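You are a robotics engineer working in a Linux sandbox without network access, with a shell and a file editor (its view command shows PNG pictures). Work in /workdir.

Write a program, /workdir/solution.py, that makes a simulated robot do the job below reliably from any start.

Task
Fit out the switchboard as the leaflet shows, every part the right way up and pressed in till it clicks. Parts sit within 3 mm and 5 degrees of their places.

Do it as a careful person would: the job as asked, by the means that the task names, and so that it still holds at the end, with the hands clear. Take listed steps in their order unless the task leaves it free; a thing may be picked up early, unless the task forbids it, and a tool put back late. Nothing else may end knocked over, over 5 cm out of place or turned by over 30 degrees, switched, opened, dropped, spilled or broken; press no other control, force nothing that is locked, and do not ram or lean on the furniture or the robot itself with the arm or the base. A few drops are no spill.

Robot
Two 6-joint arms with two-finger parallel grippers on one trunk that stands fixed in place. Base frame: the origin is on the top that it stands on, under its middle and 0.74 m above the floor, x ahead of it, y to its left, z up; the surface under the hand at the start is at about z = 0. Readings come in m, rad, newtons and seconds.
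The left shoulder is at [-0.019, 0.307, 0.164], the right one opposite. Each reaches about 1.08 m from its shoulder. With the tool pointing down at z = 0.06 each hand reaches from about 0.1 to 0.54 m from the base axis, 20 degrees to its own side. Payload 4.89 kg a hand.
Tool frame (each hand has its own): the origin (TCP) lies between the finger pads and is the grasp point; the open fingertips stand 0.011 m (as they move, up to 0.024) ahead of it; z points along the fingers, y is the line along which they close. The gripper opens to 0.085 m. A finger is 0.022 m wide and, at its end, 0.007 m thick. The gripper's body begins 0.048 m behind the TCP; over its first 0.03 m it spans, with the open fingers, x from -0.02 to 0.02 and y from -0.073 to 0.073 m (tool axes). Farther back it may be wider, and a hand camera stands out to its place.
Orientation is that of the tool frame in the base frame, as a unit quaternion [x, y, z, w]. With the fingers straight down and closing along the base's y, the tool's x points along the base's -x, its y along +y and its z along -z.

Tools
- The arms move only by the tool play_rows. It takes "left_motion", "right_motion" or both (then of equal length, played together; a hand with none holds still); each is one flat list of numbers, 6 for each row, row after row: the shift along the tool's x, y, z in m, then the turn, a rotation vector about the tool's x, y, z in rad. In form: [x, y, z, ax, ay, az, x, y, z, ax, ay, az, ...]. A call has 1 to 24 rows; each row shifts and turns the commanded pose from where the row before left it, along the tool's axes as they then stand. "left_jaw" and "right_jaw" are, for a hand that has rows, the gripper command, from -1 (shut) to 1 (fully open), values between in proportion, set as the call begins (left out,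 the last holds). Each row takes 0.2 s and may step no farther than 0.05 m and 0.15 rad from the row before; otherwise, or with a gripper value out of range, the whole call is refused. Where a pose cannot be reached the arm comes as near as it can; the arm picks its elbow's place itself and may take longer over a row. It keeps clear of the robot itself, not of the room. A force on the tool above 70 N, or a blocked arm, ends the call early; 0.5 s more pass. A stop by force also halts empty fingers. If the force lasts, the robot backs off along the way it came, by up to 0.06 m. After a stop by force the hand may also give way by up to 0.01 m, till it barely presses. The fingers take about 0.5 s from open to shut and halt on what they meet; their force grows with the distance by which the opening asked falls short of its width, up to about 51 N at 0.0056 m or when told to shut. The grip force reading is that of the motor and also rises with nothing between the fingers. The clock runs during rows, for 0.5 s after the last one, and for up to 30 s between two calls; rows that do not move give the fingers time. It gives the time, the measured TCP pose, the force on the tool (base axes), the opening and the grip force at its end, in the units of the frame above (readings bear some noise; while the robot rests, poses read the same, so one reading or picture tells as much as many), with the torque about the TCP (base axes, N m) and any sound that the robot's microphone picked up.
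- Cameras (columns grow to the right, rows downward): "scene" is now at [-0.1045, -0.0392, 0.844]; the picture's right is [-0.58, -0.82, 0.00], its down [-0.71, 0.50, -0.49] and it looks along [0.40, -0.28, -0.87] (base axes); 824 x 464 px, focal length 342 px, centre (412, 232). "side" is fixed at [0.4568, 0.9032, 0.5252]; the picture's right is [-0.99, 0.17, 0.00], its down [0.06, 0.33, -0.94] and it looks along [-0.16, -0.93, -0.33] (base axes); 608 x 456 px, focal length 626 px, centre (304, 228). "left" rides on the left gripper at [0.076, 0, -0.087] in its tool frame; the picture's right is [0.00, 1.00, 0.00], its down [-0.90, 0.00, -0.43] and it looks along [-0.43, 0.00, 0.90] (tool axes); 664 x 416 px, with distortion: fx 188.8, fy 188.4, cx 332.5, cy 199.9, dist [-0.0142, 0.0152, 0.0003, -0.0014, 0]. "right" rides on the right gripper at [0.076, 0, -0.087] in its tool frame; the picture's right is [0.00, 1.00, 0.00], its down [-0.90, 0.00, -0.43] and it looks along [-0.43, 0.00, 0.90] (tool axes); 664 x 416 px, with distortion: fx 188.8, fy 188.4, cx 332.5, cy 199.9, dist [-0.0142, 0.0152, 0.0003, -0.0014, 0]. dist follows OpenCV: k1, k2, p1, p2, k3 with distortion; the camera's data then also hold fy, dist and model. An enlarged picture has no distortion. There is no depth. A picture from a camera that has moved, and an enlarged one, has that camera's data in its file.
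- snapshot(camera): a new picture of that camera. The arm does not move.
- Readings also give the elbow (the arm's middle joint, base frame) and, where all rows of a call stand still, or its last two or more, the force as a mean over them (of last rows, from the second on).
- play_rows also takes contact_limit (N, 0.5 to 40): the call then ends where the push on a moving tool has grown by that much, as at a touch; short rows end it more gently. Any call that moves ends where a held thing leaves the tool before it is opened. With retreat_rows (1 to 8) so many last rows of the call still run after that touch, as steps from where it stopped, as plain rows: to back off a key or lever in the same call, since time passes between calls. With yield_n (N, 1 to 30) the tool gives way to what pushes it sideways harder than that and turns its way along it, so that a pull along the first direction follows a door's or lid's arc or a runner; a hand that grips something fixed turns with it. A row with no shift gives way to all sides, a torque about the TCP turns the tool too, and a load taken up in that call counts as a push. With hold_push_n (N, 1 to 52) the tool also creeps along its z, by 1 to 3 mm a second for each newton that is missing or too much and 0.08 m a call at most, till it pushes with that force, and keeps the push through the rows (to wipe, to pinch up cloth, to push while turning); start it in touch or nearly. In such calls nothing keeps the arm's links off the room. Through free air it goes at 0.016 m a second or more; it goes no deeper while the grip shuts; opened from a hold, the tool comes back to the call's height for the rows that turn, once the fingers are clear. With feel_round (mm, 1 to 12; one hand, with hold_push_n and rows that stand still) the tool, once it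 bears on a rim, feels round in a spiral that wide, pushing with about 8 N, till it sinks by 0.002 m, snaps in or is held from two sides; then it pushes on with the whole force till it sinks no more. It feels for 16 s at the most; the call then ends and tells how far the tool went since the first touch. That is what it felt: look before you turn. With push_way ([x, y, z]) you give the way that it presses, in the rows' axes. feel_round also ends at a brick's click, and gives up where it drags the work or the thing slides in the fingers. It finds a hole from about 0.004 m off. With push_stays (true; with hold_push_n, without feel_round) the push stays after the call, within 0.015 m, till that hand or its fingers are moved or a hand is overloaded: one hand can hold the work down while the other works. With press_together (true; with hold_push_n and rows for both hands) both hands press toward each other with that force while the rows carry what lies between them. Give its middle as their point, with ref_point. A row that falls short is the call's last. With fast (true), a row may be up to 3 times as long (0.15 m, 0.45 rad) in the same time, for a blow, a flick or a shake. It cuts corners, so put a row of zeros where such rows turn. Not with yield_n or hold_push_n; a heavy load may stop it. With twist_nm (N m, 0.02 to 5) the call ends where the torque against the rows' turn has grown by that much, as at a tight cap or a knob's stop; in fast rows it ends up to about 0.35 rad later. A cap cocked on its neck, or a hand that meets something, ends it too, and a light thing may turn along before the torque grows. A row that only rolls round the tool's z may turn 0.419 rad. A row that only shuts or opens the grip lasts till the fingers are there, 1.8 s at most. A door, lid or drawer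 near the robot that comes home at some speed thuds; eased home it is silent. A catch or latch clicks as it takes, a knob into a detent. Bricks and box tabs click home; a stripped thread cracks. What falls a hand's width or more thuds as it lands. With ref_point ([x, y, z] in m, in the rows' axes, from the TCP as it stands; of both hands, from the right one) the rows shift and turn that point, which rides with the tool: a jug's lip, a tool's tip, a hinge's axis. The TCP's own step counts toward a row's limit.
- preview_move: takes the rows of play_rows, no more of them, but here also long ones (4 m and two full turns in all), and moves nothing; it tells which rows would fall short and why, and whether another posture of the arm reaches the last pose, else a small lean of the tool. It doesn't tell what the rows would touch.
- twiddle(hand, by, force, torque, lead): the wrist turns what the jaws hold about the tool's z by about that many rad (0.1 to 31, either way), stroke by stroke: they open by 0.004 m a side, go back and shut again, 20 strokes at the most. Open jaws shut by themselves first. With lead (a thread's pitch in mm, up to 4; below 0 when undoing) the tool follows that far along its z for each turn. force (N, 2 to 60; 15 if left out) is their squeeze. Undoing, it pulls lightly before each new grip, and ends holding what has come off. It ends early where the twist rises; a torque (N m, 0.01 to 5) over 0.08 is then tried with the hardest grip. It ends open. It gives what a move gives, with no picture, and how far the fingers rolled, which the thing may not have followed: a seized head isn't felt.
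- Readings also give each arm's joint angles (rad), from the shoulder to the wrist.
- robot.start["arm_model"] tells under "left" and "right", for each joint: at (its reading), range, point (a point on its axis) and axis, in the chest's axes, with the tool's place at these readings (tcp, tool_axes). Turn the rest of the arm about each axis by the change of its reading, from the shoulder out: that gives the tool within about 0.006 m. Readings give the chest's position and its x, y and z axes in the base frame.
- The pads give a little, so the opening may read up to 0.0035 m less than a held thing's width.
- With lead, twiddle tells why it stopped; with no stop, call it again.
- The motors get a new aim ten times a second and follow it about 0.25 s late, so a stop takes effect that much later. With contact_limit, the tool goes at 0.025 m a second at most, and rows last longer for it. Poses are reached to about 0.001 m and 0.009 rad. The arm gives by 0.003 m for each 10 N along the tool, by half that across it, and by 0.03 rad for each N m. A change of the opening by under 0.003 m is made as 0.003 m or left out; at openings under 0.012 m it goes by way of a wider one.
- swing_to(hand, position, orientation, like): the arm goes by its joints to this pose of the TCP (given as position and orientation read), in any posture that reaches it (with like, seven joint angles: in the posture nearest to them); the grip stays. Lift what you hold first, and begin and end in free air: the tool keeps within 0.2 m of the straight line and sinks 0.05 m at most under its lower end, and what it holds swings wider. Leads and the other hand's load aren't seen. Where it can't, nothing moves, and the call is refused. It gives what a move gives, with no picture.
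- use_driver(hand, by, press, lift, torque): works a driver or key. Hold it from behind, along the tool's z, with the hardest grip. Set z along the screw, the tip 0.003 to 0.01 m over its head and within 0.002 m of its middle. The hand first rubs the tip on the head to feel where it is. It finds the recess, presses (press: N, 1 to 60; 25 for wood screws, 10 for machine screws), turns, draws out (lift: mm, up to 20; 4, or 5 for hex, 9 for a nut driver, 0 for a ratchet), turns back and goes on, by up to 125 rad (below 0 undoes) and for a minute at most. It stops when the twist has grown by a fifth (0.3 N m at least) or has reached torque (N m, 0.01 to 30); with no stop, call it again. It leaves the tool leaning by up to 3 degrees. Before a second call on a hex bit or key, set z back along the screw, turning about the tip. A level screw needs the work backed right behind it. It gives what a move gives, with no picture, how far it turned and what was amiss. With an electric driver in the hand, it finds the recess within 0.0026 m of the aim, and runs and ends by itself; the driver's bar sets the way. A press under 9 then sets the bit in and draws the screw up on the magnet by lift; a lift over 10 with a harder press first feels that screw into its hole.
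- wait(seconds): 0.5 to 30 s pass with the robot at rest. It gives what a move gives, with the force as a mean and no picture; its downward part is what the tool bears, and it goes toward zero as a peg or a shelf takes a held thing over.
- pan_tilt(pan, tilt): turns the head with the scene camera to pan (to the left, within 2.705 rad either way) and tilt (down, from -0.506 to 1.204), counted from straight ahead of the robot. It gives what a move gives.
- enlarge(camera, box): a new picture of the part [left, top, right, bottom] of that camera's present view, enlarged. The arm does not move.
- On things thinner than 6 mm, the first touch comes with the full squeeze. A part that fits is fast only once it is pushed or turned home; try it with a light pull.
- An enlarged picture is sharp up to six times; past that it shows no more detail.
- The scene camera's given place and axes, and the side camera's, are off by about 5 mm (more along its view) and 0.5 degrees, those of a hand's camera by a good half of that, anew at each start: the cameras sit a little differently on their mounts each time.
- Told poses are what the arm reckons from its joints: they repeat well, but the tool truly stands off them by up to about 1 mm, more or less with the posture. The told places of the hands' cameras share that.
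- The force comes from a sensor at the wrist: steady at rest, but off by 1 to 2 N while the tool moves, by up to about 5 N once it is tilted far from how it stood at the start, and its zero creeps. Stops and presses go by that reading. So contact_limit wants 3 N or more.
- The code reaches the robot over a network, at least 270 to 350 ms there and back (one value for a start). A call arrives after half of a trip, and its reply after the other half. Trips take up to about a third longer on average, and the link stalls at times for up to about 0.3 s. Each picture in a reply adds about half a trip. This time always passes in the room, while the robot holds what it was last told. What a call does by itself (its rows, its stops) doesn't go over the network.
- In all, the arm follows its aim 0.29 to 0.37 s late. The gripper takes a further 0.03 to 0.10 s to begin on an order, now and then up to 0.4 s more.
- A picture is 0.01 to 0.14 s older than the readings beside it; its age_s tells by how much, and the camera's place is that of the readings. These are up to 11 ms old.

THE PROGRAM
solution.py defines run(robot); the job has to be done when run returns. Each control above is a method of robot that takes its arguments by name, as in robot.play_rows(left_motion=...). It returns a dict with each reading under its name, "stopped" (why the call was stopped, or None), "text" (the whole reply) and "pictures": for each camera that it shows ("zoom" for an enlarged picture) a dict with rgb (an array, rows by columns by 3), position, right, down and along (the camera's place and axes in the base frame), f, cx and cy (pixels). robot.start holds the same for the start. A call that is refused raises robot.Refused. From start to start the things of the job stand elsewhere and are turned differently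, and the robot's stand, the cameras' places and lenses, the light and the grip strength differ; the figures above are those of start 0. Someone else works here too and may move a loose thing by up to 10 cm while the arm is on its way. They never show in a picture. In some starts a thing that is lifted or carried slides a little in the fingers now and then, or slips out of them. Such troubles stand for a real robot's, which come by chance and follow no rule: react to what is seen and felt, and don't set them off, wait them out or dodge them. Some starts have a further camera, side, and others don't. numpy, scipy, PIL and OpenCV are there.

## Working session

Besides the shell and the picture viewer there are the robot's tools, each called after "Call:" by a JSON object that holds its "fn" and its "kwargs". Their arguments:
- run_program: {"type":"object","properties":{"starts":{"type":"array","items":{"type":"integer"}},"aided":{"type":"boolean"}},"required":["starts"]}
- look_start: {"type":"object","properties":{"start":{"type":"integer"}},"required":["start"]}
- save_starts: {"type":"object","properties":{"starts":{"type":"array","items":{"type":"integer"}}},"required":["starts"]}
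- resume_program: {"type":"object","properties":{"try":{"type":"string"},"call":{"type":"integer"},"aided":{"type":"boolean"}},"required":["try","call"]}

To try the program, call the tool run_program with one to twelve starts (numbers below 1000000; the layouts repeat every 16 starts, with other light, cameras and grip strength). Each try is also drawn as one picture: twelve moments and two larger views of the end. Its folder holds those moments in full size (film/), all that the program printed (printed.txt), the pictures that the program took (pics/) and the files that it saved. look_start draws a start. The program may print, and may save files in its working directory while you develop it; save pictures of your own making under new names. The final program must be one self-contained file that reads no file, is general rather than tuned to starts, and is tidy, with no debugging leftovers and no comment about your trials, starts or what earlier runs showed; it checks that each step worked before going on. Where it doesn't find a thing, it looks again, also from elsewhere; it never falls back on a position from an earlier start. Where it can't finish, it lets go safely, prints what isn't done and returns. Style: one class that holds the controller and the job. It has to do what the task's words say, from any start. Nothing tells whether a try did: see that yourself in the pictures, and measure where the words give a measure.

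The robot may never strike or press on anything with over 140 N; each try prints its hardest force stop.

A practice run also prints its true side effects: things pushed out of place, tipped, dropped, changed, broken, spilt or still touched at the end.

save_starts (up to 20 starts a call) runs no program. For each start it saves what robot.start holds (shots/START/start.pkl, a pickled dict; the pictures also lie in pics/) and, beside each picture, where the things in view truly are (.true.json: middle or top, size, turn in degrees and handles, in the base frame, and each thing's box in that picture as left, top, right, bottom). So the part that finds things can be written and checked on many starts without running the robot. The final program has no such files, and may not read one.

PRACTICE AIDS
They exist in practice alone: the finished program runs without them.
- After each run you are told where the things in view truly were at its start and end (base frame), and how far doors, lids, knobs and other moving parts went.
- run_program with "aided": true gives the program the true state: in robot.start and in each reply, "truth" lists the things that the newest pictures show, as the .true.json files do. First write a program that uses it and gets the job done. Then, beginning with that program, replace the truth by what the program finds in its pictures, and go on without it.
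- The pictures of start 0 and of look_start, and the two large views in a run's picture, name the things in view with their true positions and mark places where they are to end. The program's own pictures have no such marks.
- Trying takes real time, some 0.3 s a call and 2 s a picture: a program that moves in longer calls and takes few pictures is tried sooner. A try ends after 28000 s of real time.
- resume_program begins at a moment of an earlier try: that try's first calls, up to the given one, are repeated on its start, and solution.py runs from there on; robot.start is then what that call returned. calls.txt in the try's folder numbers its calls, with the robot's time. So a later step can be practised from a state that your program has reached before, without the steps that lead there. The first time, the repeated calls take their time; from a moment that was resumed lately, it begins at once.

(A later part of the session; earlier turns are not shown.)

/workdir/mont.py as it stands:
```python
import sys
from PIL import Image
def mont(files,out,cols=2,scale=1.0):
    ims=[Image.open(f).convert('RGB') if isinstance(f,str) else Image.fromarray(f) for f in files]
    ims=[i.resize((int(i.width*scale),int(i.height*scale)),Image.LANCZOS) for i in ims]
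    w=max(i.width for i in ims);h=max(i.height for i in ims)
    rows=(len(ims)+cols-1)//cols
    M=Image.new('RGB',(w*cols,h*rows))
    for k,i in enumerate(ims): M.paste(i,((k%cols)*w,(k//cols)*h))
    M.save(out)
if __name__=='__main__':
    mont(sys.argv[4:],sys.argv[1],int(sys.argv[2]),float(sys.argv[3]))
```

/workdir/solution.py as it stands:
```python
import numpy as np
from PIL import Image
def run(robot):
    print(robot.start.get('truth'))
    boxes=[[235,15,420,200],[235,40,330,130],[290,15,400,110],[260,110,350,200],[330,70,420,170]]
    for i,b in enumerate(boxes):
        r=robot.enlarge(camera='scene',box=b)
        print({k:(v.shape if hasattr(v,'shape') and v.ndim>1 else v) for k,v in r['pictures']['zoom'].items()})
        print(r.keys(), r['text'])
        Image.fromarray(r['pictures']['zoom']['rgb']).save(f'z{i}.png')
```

Call:
{"fn": "run_program", "kwargs": {"starts": [2], "aided": true}}

```text
start 2: the program ran to its end; ended at 3 s after 5 calls; force stops 0; side effects: none; picture: runs/002_start2/film.png
truly, at the start (base frame, m): grid frame middle [0.359, -0.117, 0.007], turned -82.0 degrees; pilot lamp module middle [0.089, -0.541, 0.016], turned -80.0 degrees; rocker switch module middle [0.2, -0.177, 0.017], turned -95.0 degrees; rocker switch module middle [0.15, -0.672, 0.017], turned -97.0 degrees; rocker switch module middle [0.225, -0.137, 0.017], turned -87.0 degrees; bell push module middle [0.142, -0.089, 0.017], turned -127.0 degrees; fan regulator module middle [0.165, 0.07, 0.02], turned -115.0 degrees; dimmer module middle [0.296, 0.058, 0.02], turned -104.0 degrees; power switch module middle [0.162, -0.745, 0.017], turned -63.0 degrees; socket module middle [0.172, -0.898, 0.015], turned -66.0 degrees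; rocker switch module middle [0.212, -0.608, 0.017], turned -53.0 degrees; rocker switch module middle [0.208, -0.055, 0.017], turned -58.0 degrees; charging port module middle [0.137, -0.23, 0.015], turned -66.0 degrees; power switch module middle [0.214, -0.686, 0.017], turned -85.0 degrees; socket module middle [0.295, -0.876, 0.015], turned -105.0 degrees; cover plate middle [0.37, -0.667, 0.006], turned -82.0 degrees
truly, at the end (base frame, m): grid frame middle [0.359, -0.117, 0.007], turned -82.0 degrees; pilot lamp module middle [0.089, -0.541, 0.016], turned -80.0 degrees; rocker switch module middle [0.2, -0.177, 0.017], turned -95.0 degrees; rocker switch module middle [0.15, -0.672, 0.017], turned -97.0 degrees; rocker switch module middle [0.225, -0.137, 0.017], turned -87.0 degrees; bell push module middle [0.142, -0.089, 0.017], turned -127.0 degrees; fan regulator module middle [0.165, 0.07, 0.02], turned -115.0 degrees; dimmer module middle [0.296, 0.058, 0.02], turned -104.0 degrees; power switch module middle [0.162, -0.745, 0.017], turned -63.0 degrees; socket module middle [0.172, -0.898, 0.015], turned -66.0 degrees; rocker switch module middle [0.212, -0.608, 0.017], turned -53.0 degrees; rocker switch module middle [0.208, -0.055, 0.017], turned -58.0 degrees; charging port module middle [0.137, -0.23, 0.015], turned -66.0 degrees; power switch module middle [0.214, -0.686, 0.017], turned -85.0 degrees; socket module middle [0.295, -0.876, 0.015], turned -105.0 degrees; cover plate middle [0.37, -0.667, 0.006], turned -82.0 degrees
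'foot_top_z': [0.0, 0.03]}, {'name': 'power switch module', 'centre': [0.214, -0.686, 0.017], 'size': [0.022, 0.045, 0.034], 'yaw': -85.0, 'tilt': 0, 'foot_top_z': [0.0, 0.034]}, {'name': 'socket module', 'centre': [0.295, -0.876, 0.015], 'size': [0.044, 0.045, 0.03], 'yaw': -105.0, 'tilt': 0, 'foot_top_z': [0.0, 0.03]}, {'name': 'cover plate', 'centre': [0.37, -0.667, 0.006], 'size': [0.252, 0.152, 0.012], 'yaw': -82.0, 'tilt': 0, 'foot_top_z': [0.0, 0.012]}]
{'position': array([-0.1111, -0.0422,  0.8408]), 'right': array([-0.6536, -0.7569,  0.    ]), 'down': array([-0.6752,  0.583 , -0.4518]), 'along': array([ 0.342 , -0.2953, -0.8921]), 'f': 879.5, 'cx': 623.9, 'cy': 544.3, 'age_s': 0.042, 'rgb': (464, 824, 3)}
dict_keys(['stopped', 'text', '2.51 times; it has an f, cx and cy of its own', 'truth', 'pictures']) 2.51 times; it has an f, cx and cy of its own
{'position': array([-0.1111, -0.0422,  0.8408]), 'right': array([-0.6536, -0.7569,  0.    ]), 'down': array([-0.6752,  0.5831, -0.4518]), 'along': array([ 0.342 , -0.2953, -0.8921]), 'f': 1807.8, 'cx': 1079.6, 'cy': 989.9, 'age_s': 0.047, 'rgb': (464, 824, 3)}
dict_keys(['stopped', 'text', '5.15 times; it has an f, cx and cy of its own', 'truth', 'pictures']) 5.15 times; it has an f, cx and cy of its own
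{'position': array([-0.1111, -0.0422,  0.8408]), 'right': array([-0.6536, -0.7569,  0.    ]), 'down': array([-0.6752,  0.5831, -0.4518]), 'along': array([ 0.342 , -0.2953, -0.8921]), 'f': 1712.7, 'cx': 739.2, 'cy': 1059.9, 'age_s': 0.052, 'rgb': (464, 824, 3)}
dict_keys(['stopped', 'text', '4.88 times; it has an f, cx and cy of its own', 'truth', 'pictures']) 4.88 times; it has an f, cx and cy of its own
{'position': array([-0.1111, -0.0422,  0.8408]), 'right': array([-0.6536, -0.7569,  0.    ]), 'down': array([-0.6752,  0.5831, -0.4518]), 'along': array([ 0.342 , -0.2953, -0.8921]), 'f': 1807.8, 'cx': 963.6, 'cy': 629.0, 'age_s': 0.04, 'rgb': (464, 824, 3)}
dict_keys(['stopped', 'text', '5.15 times; it has an f, cx and cy of its own', 'truth', 'pictures']) 5.15 times; it has an f, cx and cy of its own
{'position': array([-0.1111, -0.0422,  0.8408]), 'right': array([-0.6536, -0.7569,  0.    ]), 'down': array([-0.6752,  0.5831, -0.4518]), 'along': array([ 0.342 , -0.2953, -0.8921]), 'f': 1627.0, 'cx': 583.7, 'cy': 751.7, 'age_s': 0.032, 'rgb': (464, 824, 3)}
dict_keys(['stopped', 'text', '4.64 times; it has an f, cx and cy of its own', 'truth', 'pictures']) 4.64 times; it has an f, cx and cy of its own
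```

```bash
cd /workdir; ls -R runs/002_start2; head -c 600 runs/002_start2/printed.txt; cat runs/002_start2/calls.txt; python3 mont.py tmp/a.png 2 1.2 runs/002_start2/z{0,1,2,3,4}.png
```

```text
runs/002_start2:
calls.txt
film
film.png
pics
printed.txt
solution.py
z0.png
z1.png
z2.png
z3.png
z4.png

runs/002_start2/film:
00_0s.png
01_0s.png
02_0s.png
03_0s.png
04_0s.png
05_0s.png
06_3s.png
07_3s.png
08_3s.png
09_3s.png
10_3s.png
11_3s.png

runs/002_start2/pics:
000_left.json
000_left.png
000_right.json
000_right.png
000_scene.json
000_scene.png
000_side.json
000_side.png
001_zoom.json
001_zoom.png
002_zoom.json
002_zoom.png
003_zoom.json
003_zoom.png
004_zoom.json
004_zoom.png
005_zoom.json
005_zoom.png
[{'name': 'grid frame', 'centre': [0.359, -0.117, 0.007], 'size': [0.24, 0.14, 0.014], 'yaw': -82.0, 'tilt': 0, 'foot_top_z': [0.0, 0.014]}, {'name': 'pilot lamp module', 'centre': [0.089, -0.541, 0.016], 'size': [0.022, 0.045, 0.032], 'yaw': -80.0, 'tilt': 0, 'foot_top_z': [0.0, 0.033]}, {'name': 'rocker switch module', 'centre': [0.2, -0.177, 0.017], 'size': [0.022, 0.045, 0.034], 'yaw': -95.0, 'tilt': 0, 'foot_top_z': [0.0, 0.034]}, {'name': 'rocker switch module', 'centre': [0.15, -0.672, 0.017], 'size': [0.022, 0.045, 0.034], 'yaw': -97.0, 'tilt': 0, 'foot_top_z': [0.0, 0.034]}, {'name': 1 0.2 s enlarge
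2 0.9 s enlarge
3 1.6 s enlarge
4 2.3 s enlarge
5 3.0 s enlarge
```

View /workdir/tmp/a.png

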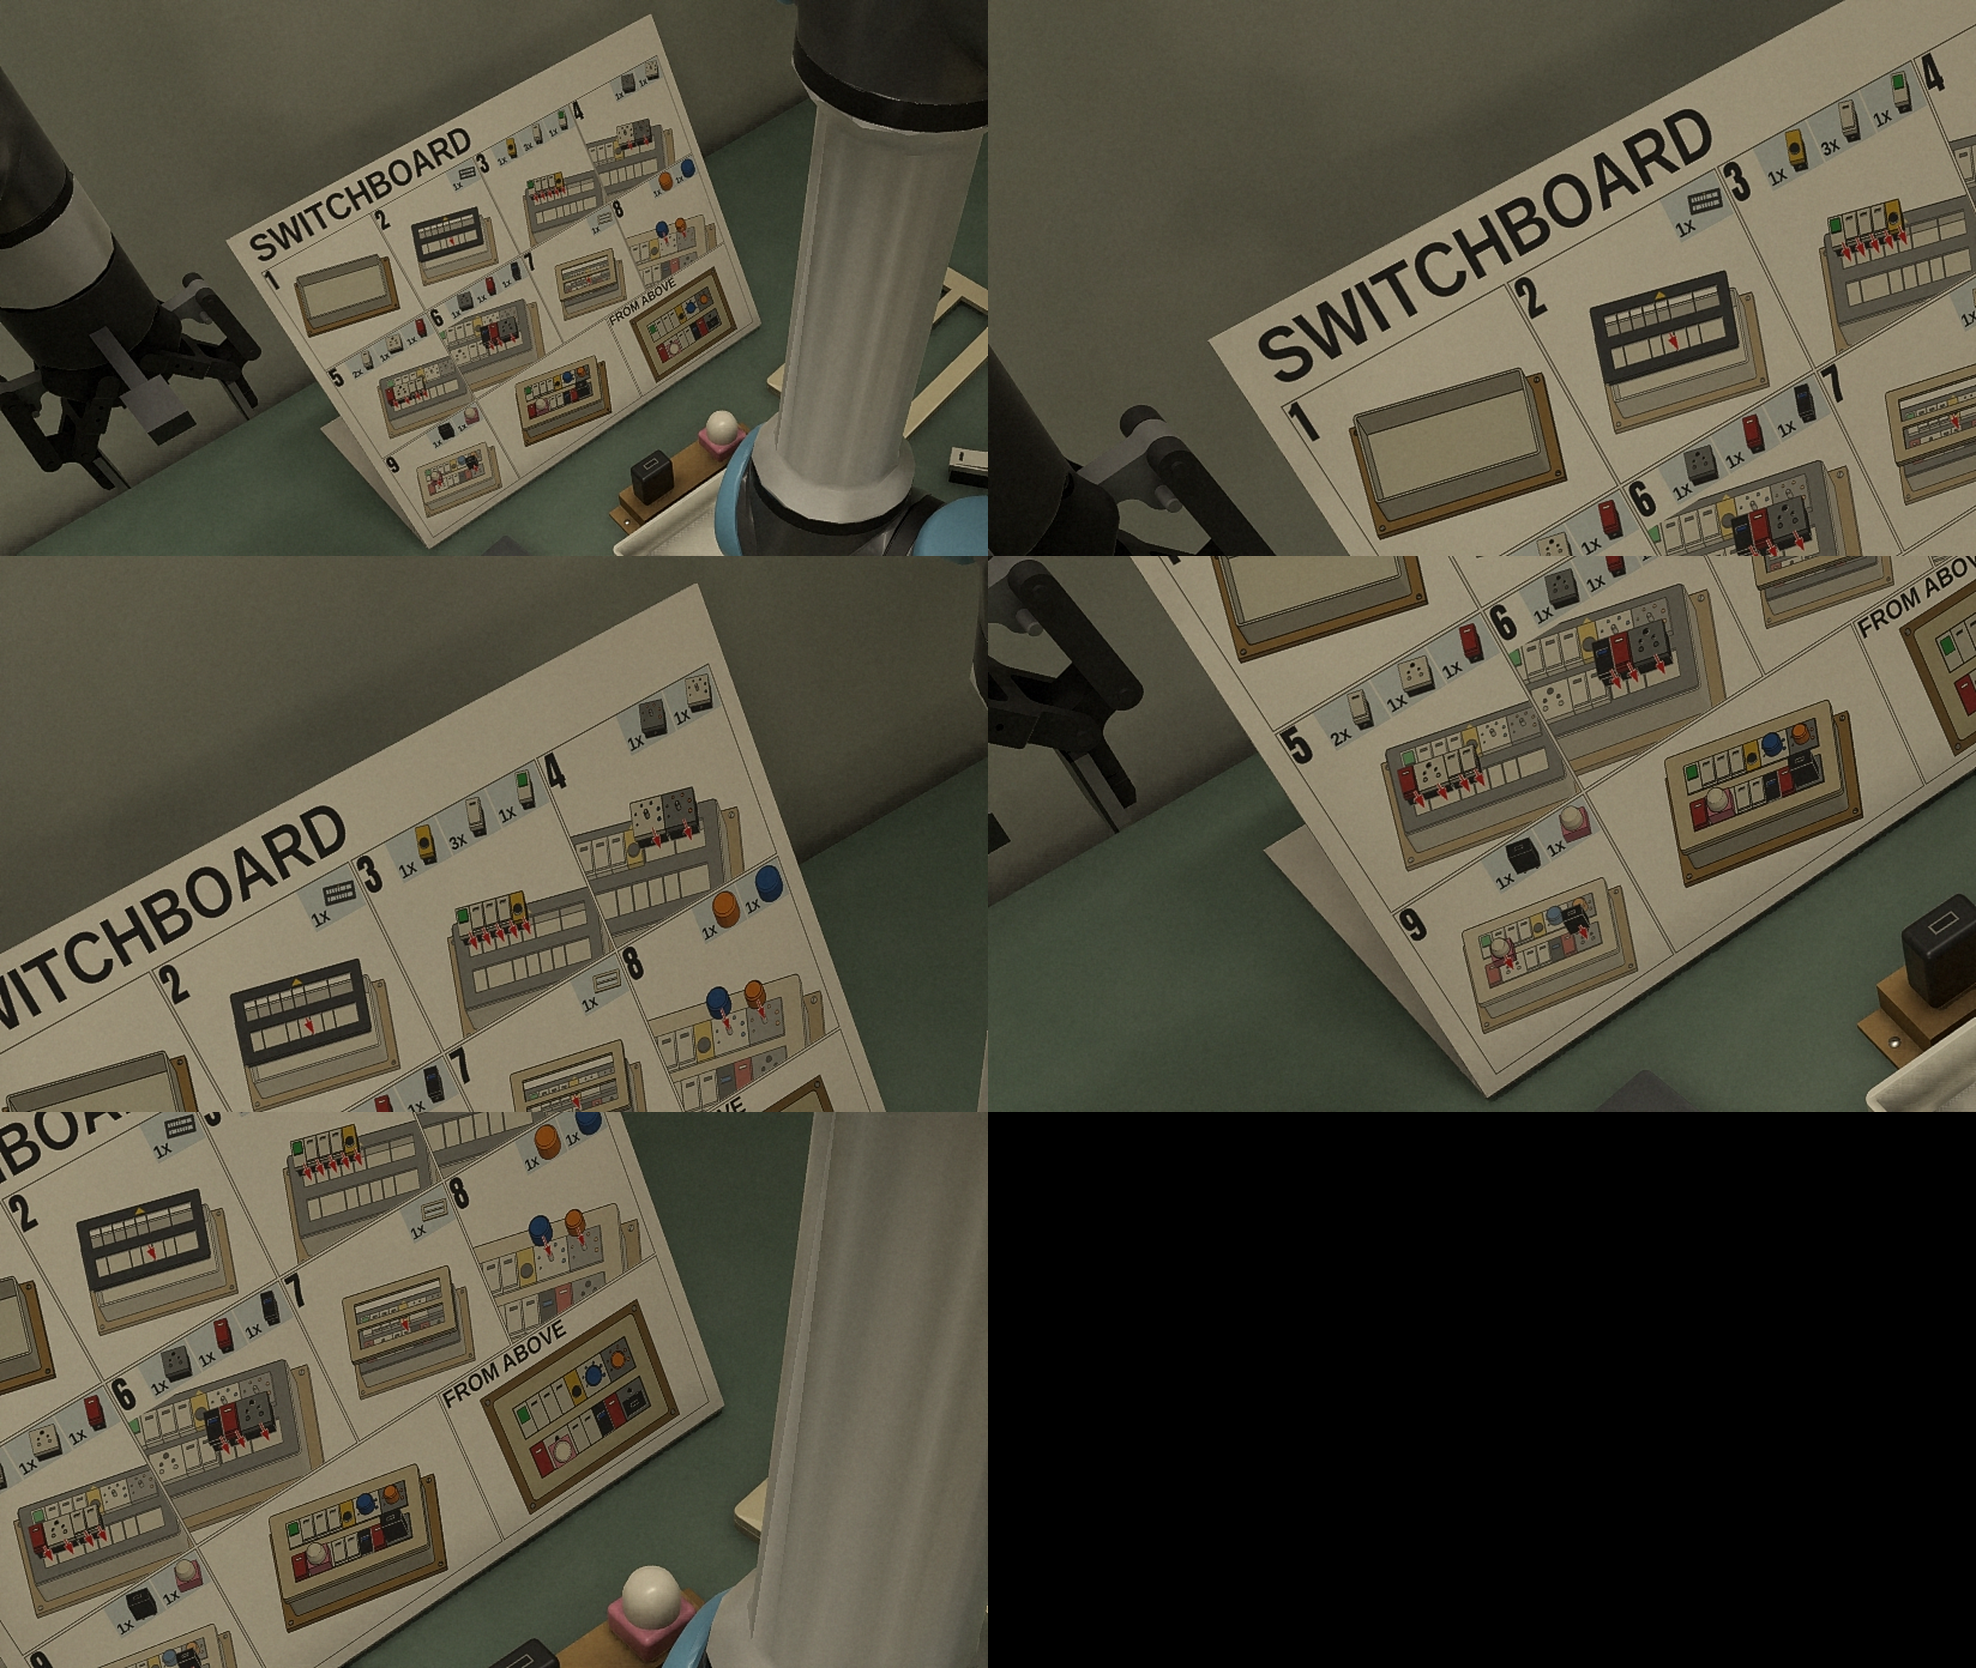

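View /workdir/runs/002_start2/film.png

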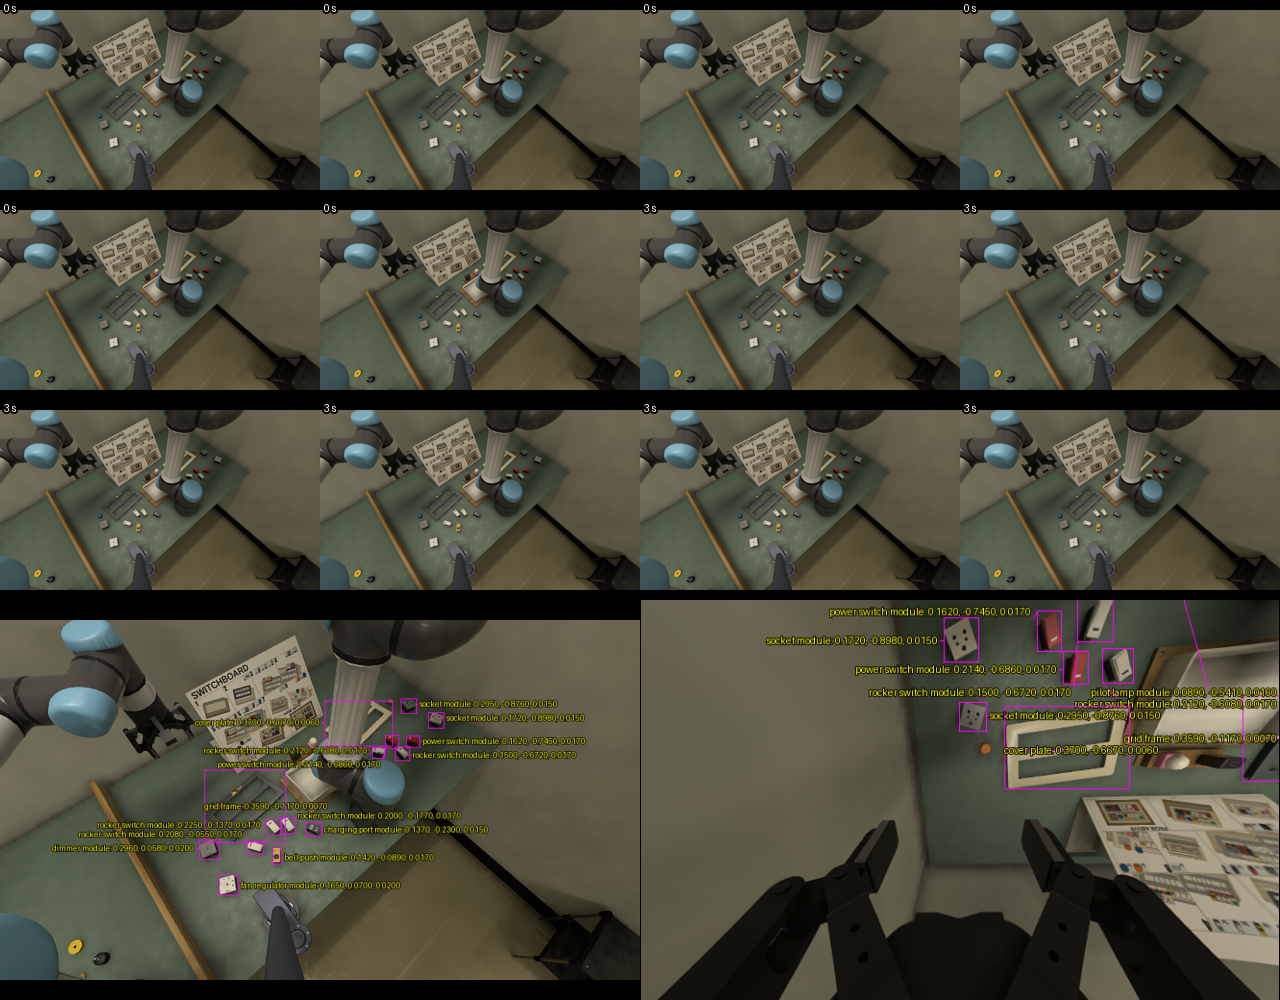

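```bash
cd /workdir; mkdir -p dev; cat > dev/xlib.py <<'E'
import numpy as np, pickle, time
from PIL import Image
from scipy.spatial.transform import Rotation as Rot
np.set_printoptions(precision=4,suppress=True,linewidth=160)
def down(psi,tilt=0.0):
    x=np.array([np.cos(psi),np.sin(psi),0]);z=np.array([0,0,-1.]);y=np.cross(z,x)
    return np.c_[x,y,z]@Rot.from_rotvec([0,tilt,0]).as_matrix()
class X:
    def __init__(s,robot):
        s.r=robot;s.last=dict(robot.start);s.n=0;s.shots={}
    def pose(s,h='right'):
        return np.array(s.last[h+'_position']),Rot.from_quat(s.last[h+'_orientation']).as_matrix()
    def rows(s,p0,R0,p,R,step=0.045,ang=0.14):
        rv=Rot.from_matrix(R0.T@R).as_rotvec()
        n=int(max(1,np.ceil(np.linalg.norm(p-p0)/step),np.ceil(np.linalg.norm(rv)/ang)))
        out=[]
        for k in range(n):
            Rk=R0@Rot.from_rotvec(rv*k/n).as_matrix()
            out.append(list(Rk.T@(p-p0)/n)+list(rv/n))
        return out
    def play(s,rows,h='right',jaw=None,**kw):
        if jaw is not None: kw[h+'_jaw']=float(jaw)
        kw[h+'_motion']=[float(v) for r in rows for v in r]
        t=time.time()
        r=s.r.play_rows(**kw); s.last.update(r); s.reply=r
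        if r['stopped']: print('STOP',r['stopped'])
        return r
    def move(s,p,R=None,h='right',step=0.045,**kw):
        p0,R0=s.pose(h)
        if R is None:R=R0
        rows=s.rows(p0,R0,np.array(p,float),R,step)
        for i in range(0,len(rows),24):
            r=s.play(rows[i:i+24],h,**kw)
        p1,R1=s.pose(h)
        print('move',np.array(p),'err mm',(p1-p)*1000,'deg',np.degrees(Rot.from_matrix(R1@R.T).as_rotvec()),'q',s.last[h+'_joint angles'],'F',s.last[h+'_ft_force'],'t',s.last['time'])
        return r
    def zoom(s,name,box=None,cam='right'):
        if box is None:
            r=s.r.snapshot(camera=cam);p=r['pictures'][cam]
        else:
            r=s.r.enlarge(camera=cam,box=[float(b) for b in box]);p=r['pictures']['zoom']
        Image.fromarray(p['rgb']).save(name+'.png')
        p=dict(p);p['tool']=s.pose()
        pickle.dump(p,open(name+'.pkl','wb'))
        return p
    def zoom_at(s,name,P,k=4,h='right'):
        p,R=s.pose(h)
        c=p+R@[0.076,0,-0.087]
        d=R.T@(np.array(P)-c)
        a=d@[-0.4305,0,0.9026];u=332.5+188.8*d[1]/a;v=199.9+188.4*(d@[-0.9026,0,-0.4305])/a
        w,hh=332/k,208/k
        u=np.clip(u,w,664-w);v=np.clip(v,hh,416-hh)
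        return s.zoom(name,[u-w,v-hh,u+w,v+hh],h)
E
cat dev/xlib.py - > solution.py <<'E'
def run(robot):
    x=X(robot)
    t=time.time()
    r=x.move([0.45,0.3,0.35],h='left')
    print(time.time()-t,r.keys(),r['pictures'].keys(),r['text'])
    x.move([0.33,-0.6,0.3],down(np.pi*0.75))
    x.move([0.33,-0.42,0.25],down(np.pi/2))
    x.zoom('a0')
    t=time.time()
    x.zoom_at('a1',[0.33,-0.42,0.03],2)
    print(time.time()-t)
    x.zoom('s0',cam='scene')
    x.move([0.33,-0.46,0.13],down(np.pi/2))
    x.zoom('a2')
    x.zoom_at('a3',[0.33,-0.42,0.03],2)
    x.move([0.33,-0.2,0.2],down(np.pi/2))
    x.move([0.35,-0.17,0.10],down(np.pi/2))
    x.zoom('b0')
    x.zoom_at('b1',[0.359,-0.117,0.01],2)
    x.zoom_at('b2',[0.33,-0.1,0.01],5)
    x.zoom_at('b3',[0.39,-0.18,0.01],5)
    x.zoom_at('b4',[0.21,-0.15,0.02],5)
    x.move([0.25,0.0,0.10],down(np.pi/2))
    x.zoom('c0')
    x.zoom_at('c1',[0.296,0.058,0.02],4)
    x.zoom_at('c2',[0.165,0.07,0.02],4)
    x.zoom_at('c3',[0.17,-0.07,0.02],4)
    x.zoom_at('c4',[0.35,0.04,0.01],5)
    p0,R0=x.pose()
    for P in ([0.089,-0.541,0.03],[0.143,-0.324,0.03],[0.089,0.051,0.03]):
        rows=x.rows(p0,R0,np.array([0.33,-0.42,0.25]),R0,1)+x.rows(np.array([0.33,-0.42,0.25]),R0,np.array(P)+[0,0,0.15],R0,1)+x.rows(np.array(P)+[0,0,0.15],R0,np.array(P),R0,1)
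        r=robot.preview_move(right_motion=[float(v) for r in rows for v in r])
        print(r)
E
```

```text
(no output)
```

Call:
{"fn": "run_program", "kwargs": {"starts": [2]}}

```text
start 2: the program ran to its end; ended at 25 s after 25 calls; force stops 0; side effects: none; picture: runs/003_start2/film.png
truly, at the start (base frame, m): grid frame middle [0.359, -0.117, 0.007], turned -82.0 degrees; pilot lamp module middle [0.089, -0.541, 0.016], turned -80.0 degrees; rocker switch module middle [0.2, -0.177, 0.017], turned -95.0 degrees; rocker switch module middle [0.15, -0.672, 0.017], turned -97.0 degrees; rocker switch module middle [0.225, -0.137, 0.017], turned -87.0 degrees; bell push module middle [0.142, -0.089, 0.017], turned -127.0 degrees; fan regulator module middle [0.165, 0.07, 0.02], turned -115.0 degrees; dimmer module middle [0.296, 0.058, 0.02], turned -104.0 degrees; power switch module middle [0.162, -0.745, 0.017], turned -63.0 degrees; socket module middle [0.172, -0.898, 0.015], turned -66.0 degrees; rocker switch module middle [0.212, -0.608, 0.017], turned -53.0 degrees; rocker switch module middle [0.208, -0.055, 0.017], turned -58.0 degrees; charging port module middle [0.137, -0.23, 0.015], turned -66.0 degrees; power switch module middle [0.214, -0.686, 0.017], turned -85.0 degrees; socket module middle [0.295, -0.876, 0.015], turned -105.0 degrees; cover plate middle [0.37, -0.667, 0.006], turned -82.0 degrees
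truly, at the end (base frame, m): grid frame middle [0.359, -0.117, 0.007], turned -82.0 degrees; pilot lamp module middle [0.089, -0.541, 0.016], turned -80.0 degrees; rocker switch module middle [0.2, -0.177, 0.017], turned -95.0 degrees; rocker switch module middle [0.15, -0.672, 0.017], turned -97.0 degrees; rocker switch module middle [0.225, -0.137, 0.017], turned -87.0 degrees; bell push module middle [0.142, -0.089, 0.017], turned -127.0 degrees; fan regulator module middle [0.165, 0.07, 0.02], turned -115.0 degrees; dimmer module middle [0.296, 0.058, 0.02], turned -104.0 degrees; power switch module middle [0.162, -0.745, 0.017], turned -63.0 degrees; socket module middle [0.172, -0.898, 0.015], turned -66.0 degrees; rocker switch module middle [0.212, -0.608, 0.017], turned -53.0 degrees; rocker switch module middle [0.208, -0.055, 0.017], turned -58.0 degrees; charging port module middle [0.137, -0.23, 0.015], turned -66.0 degrees; power switch module middle [0.214, -0.686, 0.017], turned -85.0 degrees; socket module middle [0.295, -0.876, 0.015], turned -105.0 degrees; cover plate middle [0.37, -0.667, 0.006], turned -82.0 degrees
e: [0.3, -0.4, -0.2]
left_torque: [0.05, 0.03, 0.01]
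left_opening: 0.0851
left_grasp_force: 0.2
left_joint angles: [-0.038, -0.255, 0.0, 1.784, 1.531, 1.566, -0.04]
left_elbow: [-0.0471, 0.4091, 0.575]
right_position: [0.3504, -0.9001, 0.3345]
right_orientation: [0.0, 1.0, 0.001, 0.001]
right_ft_force: [0.9, 0.0, -0.7]
right_torque: [0.0, 0.13, 0.0]
right_opening: 0.0851
right_grasp_force: 0.0
right_joint angles: [-1.269, 0.124, 0.0, 1.47, 1.592, 1.569, -1.269]
right_elbow: [0.082, -0.468, 0.5861]
left joints allow a turn about the tool's z of: [2.967, -2.967]
chest position: [-0.0001, 0.0001, 0.1638]
chest axes: [[1.0, 0.0001, 0.0], [-0.0001, 1.0, 0.0], [0.0, 0.0, 1.0]]
head pan, tilt: [-0.712, 1.101]
move [ 0.33 -0.6   0.3 ] err mm [0.1 0.7 0.2] deg [-0.1935 -0.1678 -0.0282] q [-1.012, -0.485, 0.0, 2.051, 1.571, 1.571, -0.227] F [-0.1, 0.5, -0.1] t 4.9
move [ 0.33 -0.42  0.25] err mm [-0.6 -0.5  0.2] deg [ 0.1621  0.3242 -0.1621] q [-0.522, -0.649, 0.0, 2.244, 1.59, 1.573, 1.052] F [0.0, 0.4, -0.5] t 7.2
0.8452930450439453
move [ 0.33 -0.46  0.13] err mm [0.4 0.6 0.4] deg [ 0.     0.    -0.081] q [-0.656, -0.552, 0.0, 2.525, 1.974, 1.571, 0.915] F [0.4, 0.2, 0.2] t 10.6
move [ 0.33 -0.2   0.2 ] err mm [-0.8 -0.4  0. ] deg [-0.4859 -0.162  -0.081 ] q [0.295, -0.365, 0.0, 2.244, 1.878, 1.58, 1.868] F [-0.1, 0.1, -0.5] t 13.9
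move [ 0.35 -0.17  0.1 ] err mm [-0.3  0.4  0.8] deg [0.4052 0.081  0.1621] q [0.349, -0.117, 0.0, 2.358, 2.241, 1.562, 1.92] F [0.7, 0.1, -1.2] t 15.5
move [0.25 0.   0.1 ] err mm [-0.3  0.1 -0.8] deg [-0.3242 -0.1621  0.    ] q [0.855, 0.086, 0.0, 2.162, 2.248, 1.578, 2.426] F [0.2, -0.2, -0.4] t 20.8
{'stopped': None, 'text': "right hand would fall short: row 2, 3 (row 2: the arm would meet the robot's body; short by 0.193 m and 0.0 rad; no clear posture reaches the last pose from here)", 'right hand would fall short': "row 2, 3 (row 2: the arm would meet the robot's body; short by 0.193 m and 0.0 rad; no clear posture reaches the last pose from here)", 'pictures': {}}
{'stopped': None, 'text': "right hand would fall short: row 2, 3 (row 2: the arm would meet the robot's body; short by 0.111 m and 0.0 rad; no clear posture reaches the last pose from here)", 'right hand would fall short': "row 2, 3 (row 2: the arm would meet the robot's body; short by 0.111 m and 0.0 rad; no clear posture reaches the last pose from here)", 'pictures': {}}
{'stopped': None, 'text': 'every row is in reach', 'every row is in reach': '', 'pictures': {}}
```

```bash
cd /workdir; head -30 runs/003_start2/printed.txt | cut -c1-900; ls runs/003_start2/pics | wc -l; cat runs/003_start2/calls.txt; python3 mont.py tmp/a.png 2 1.2 runs/003_start2/{a0,a1,a2,a3,s0,b0}.png;  python3 mont.py tmp/b.png 2 1.2 runs/003_start2/{b1,b2,b3,b4,c1,c2,c3,c4}.png
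```

```text
move [0.45 0.3  0.35] err mm [-0.3 -0.1 -0.3] deg [-0.3438 -0.1146 -0.1146] q [-0.038, -0.255, 0.0, 1.784, 1.531, 1.566, -0.04] F [0.3, -0.4, -0.2] t 2.4
1.2950055599212646 dict_keys(['stopped', 'text', 'time', 'left_position', 'left_orientation', 'left_ft_force', 'left_torque', 'left_opening', 'left_grasp_force', 'left_joint angles', 'left_elbow', 'right_position', 'right_orientation', 'right_ft_force', 'right_torque', 'right_opening', 'right_grasp_force', 'right_joint angles', 'right_elbow', "left joints allow a turn about the tool's z of", 'chest position', 'chest axes', 'head pan, tilt', 'pictures']) dict_keys([]) time: 2.4
left_position: [0.4497, 0.2999, 0.3497]
left_orientation: [0.001, 1.0, -0.003, 0.001]
left_ft_force: [0.3, -0.4, -0.2]
left_torque: [0.05, 0.03, 0.01]
left_opening: 0.0851
left_grasp_force: 0.2
left_joint angles: [-0.038, -0.255, 0.0, 1.784, 1.531, 1.566, -0.04]
left_elbow: [-0.0471, 0.4091, 0.575]
right_position: [0.3504, -0.9001, 0.3345]
right_orientation: [0.0, 1.0, 0.001, 0.001]
right_ft_force: [0.9, 0.0, -0.7]
right_torque: [0.0, 0.13, 0.0]
right_opening: 0.0851
right_grasp_force: 0.0
right_joint angles: [-1.269, 0.124, 0.0, 1.47, 1.592, 1.569, -1.269]
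right_elbow: [0.082, -0.468, 0.5861]
left joints allow a turn about the tool's z of: [2.967, -2.967]
chest position: [-0.0001, 0.0001, 0.1638]
chest axes: [[1.0, 0.0001, 0.0], [-0.0001, 1.0, 0.0], [0.0, 0.0, 1.0]]
head pan, tilt: [-0.712, 1.101]
move [ 0.33 -0.6   0.3 ] err mm [0.1 0.7 0.2] deg [-0.1935 -0.1678 -0.0282] q [-1.012, -0.485, 0.0, 2.051, 1.571, 1.571, -0.227] F [-0.1, 0.5, -0.1] t 4.9
move [ 0.33 -0.42  0.25] err mm [-0.6 -0.5  0.2] deg [ 0.1621  0.3242 -0.1621] q [-0.522, -0.649, 0.0, 2.244, 1.59, 1.573, 1.052] F [0.0, 0.4, -0.5] t 7.2
0.8452930450439453
move [ 0.33 -0.46  0.13] err mm [0.4 0.6 0.4] deg [ 0.     0.    -0.081] q [-0.656, -0.552, 0.0, 2.525, 1.974, 1.571, 0.915] F [0.4, 0.2, 0.2] t 10.6
move [ 0.33 -0.2   0.2 ] err mm [-0.8 -0.4  0. ] deg [-0.4859 -0.162  -0.081 ] q [0.295, -0.365, 0.0, 2.244, 1.878, 1.58, 1.868] F [-0.1, 0.1, -0.5] t 13.9
move [ 0.35 -0.17  0.1 ] err mm [-0.3  0.4  0.8] deg [0.4052 0.081  0.1621] q [0.349, -0.117, 0.0, 2.358, 2.241, 1.562, 1.92] F [0.7, 0.1, -1.2] t 15.5
move [0.25 0.   0.1 ] err mm [-0.3  0.1 -0.8] deg [-0.3242 -0.1621  0.    ] q [0.855, 0.086, 0.0, 2.162, 2.248, 1.578, 2.426] F [0.2, -0.2, -0.4] t 20.8
{'stopped': None, 'text': "right hand would fall short: row 2, 3 (row 2: the arm would meet the robot's body; short by 0.193 m and 0.0 rad; no clear posture reaches the last pose from here)", 'right hand would fall short': "row 2, 3 (row 2: the arm would meet the robot's body; short by 0.193 m and 0.0 rad; no clear posture reaches the last pose from here)", 'pictures': {}}
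38
1 2.4 s play_rows
2 4.9 s play_rows
3 7.2 s play_rows
4 7.5 s snapshot
5 8.1 s enlarge
6 8.7 s snapshot
7 10.6 s play_rows
8 10.9 s snapshot
9 11.5 s enlarge
10 13.9 s play_rows
11 15.5 s play_rows
12 15.8 s snapshot
13 16.4 s enlarge
14 17.1 s enlarge
15 17.7 s enlarge
16 18.4 s enlarge
17 20.8 s play_rows
18 21.1 s snapshot
19 21.8 s enlarge
20 22.4 s enlarge
21 23.1 s enlarge
22 23.8 s enlarge
23 24.5 s preview_move
24 24.8 s preview_move
25 25.2 s preview_move
```

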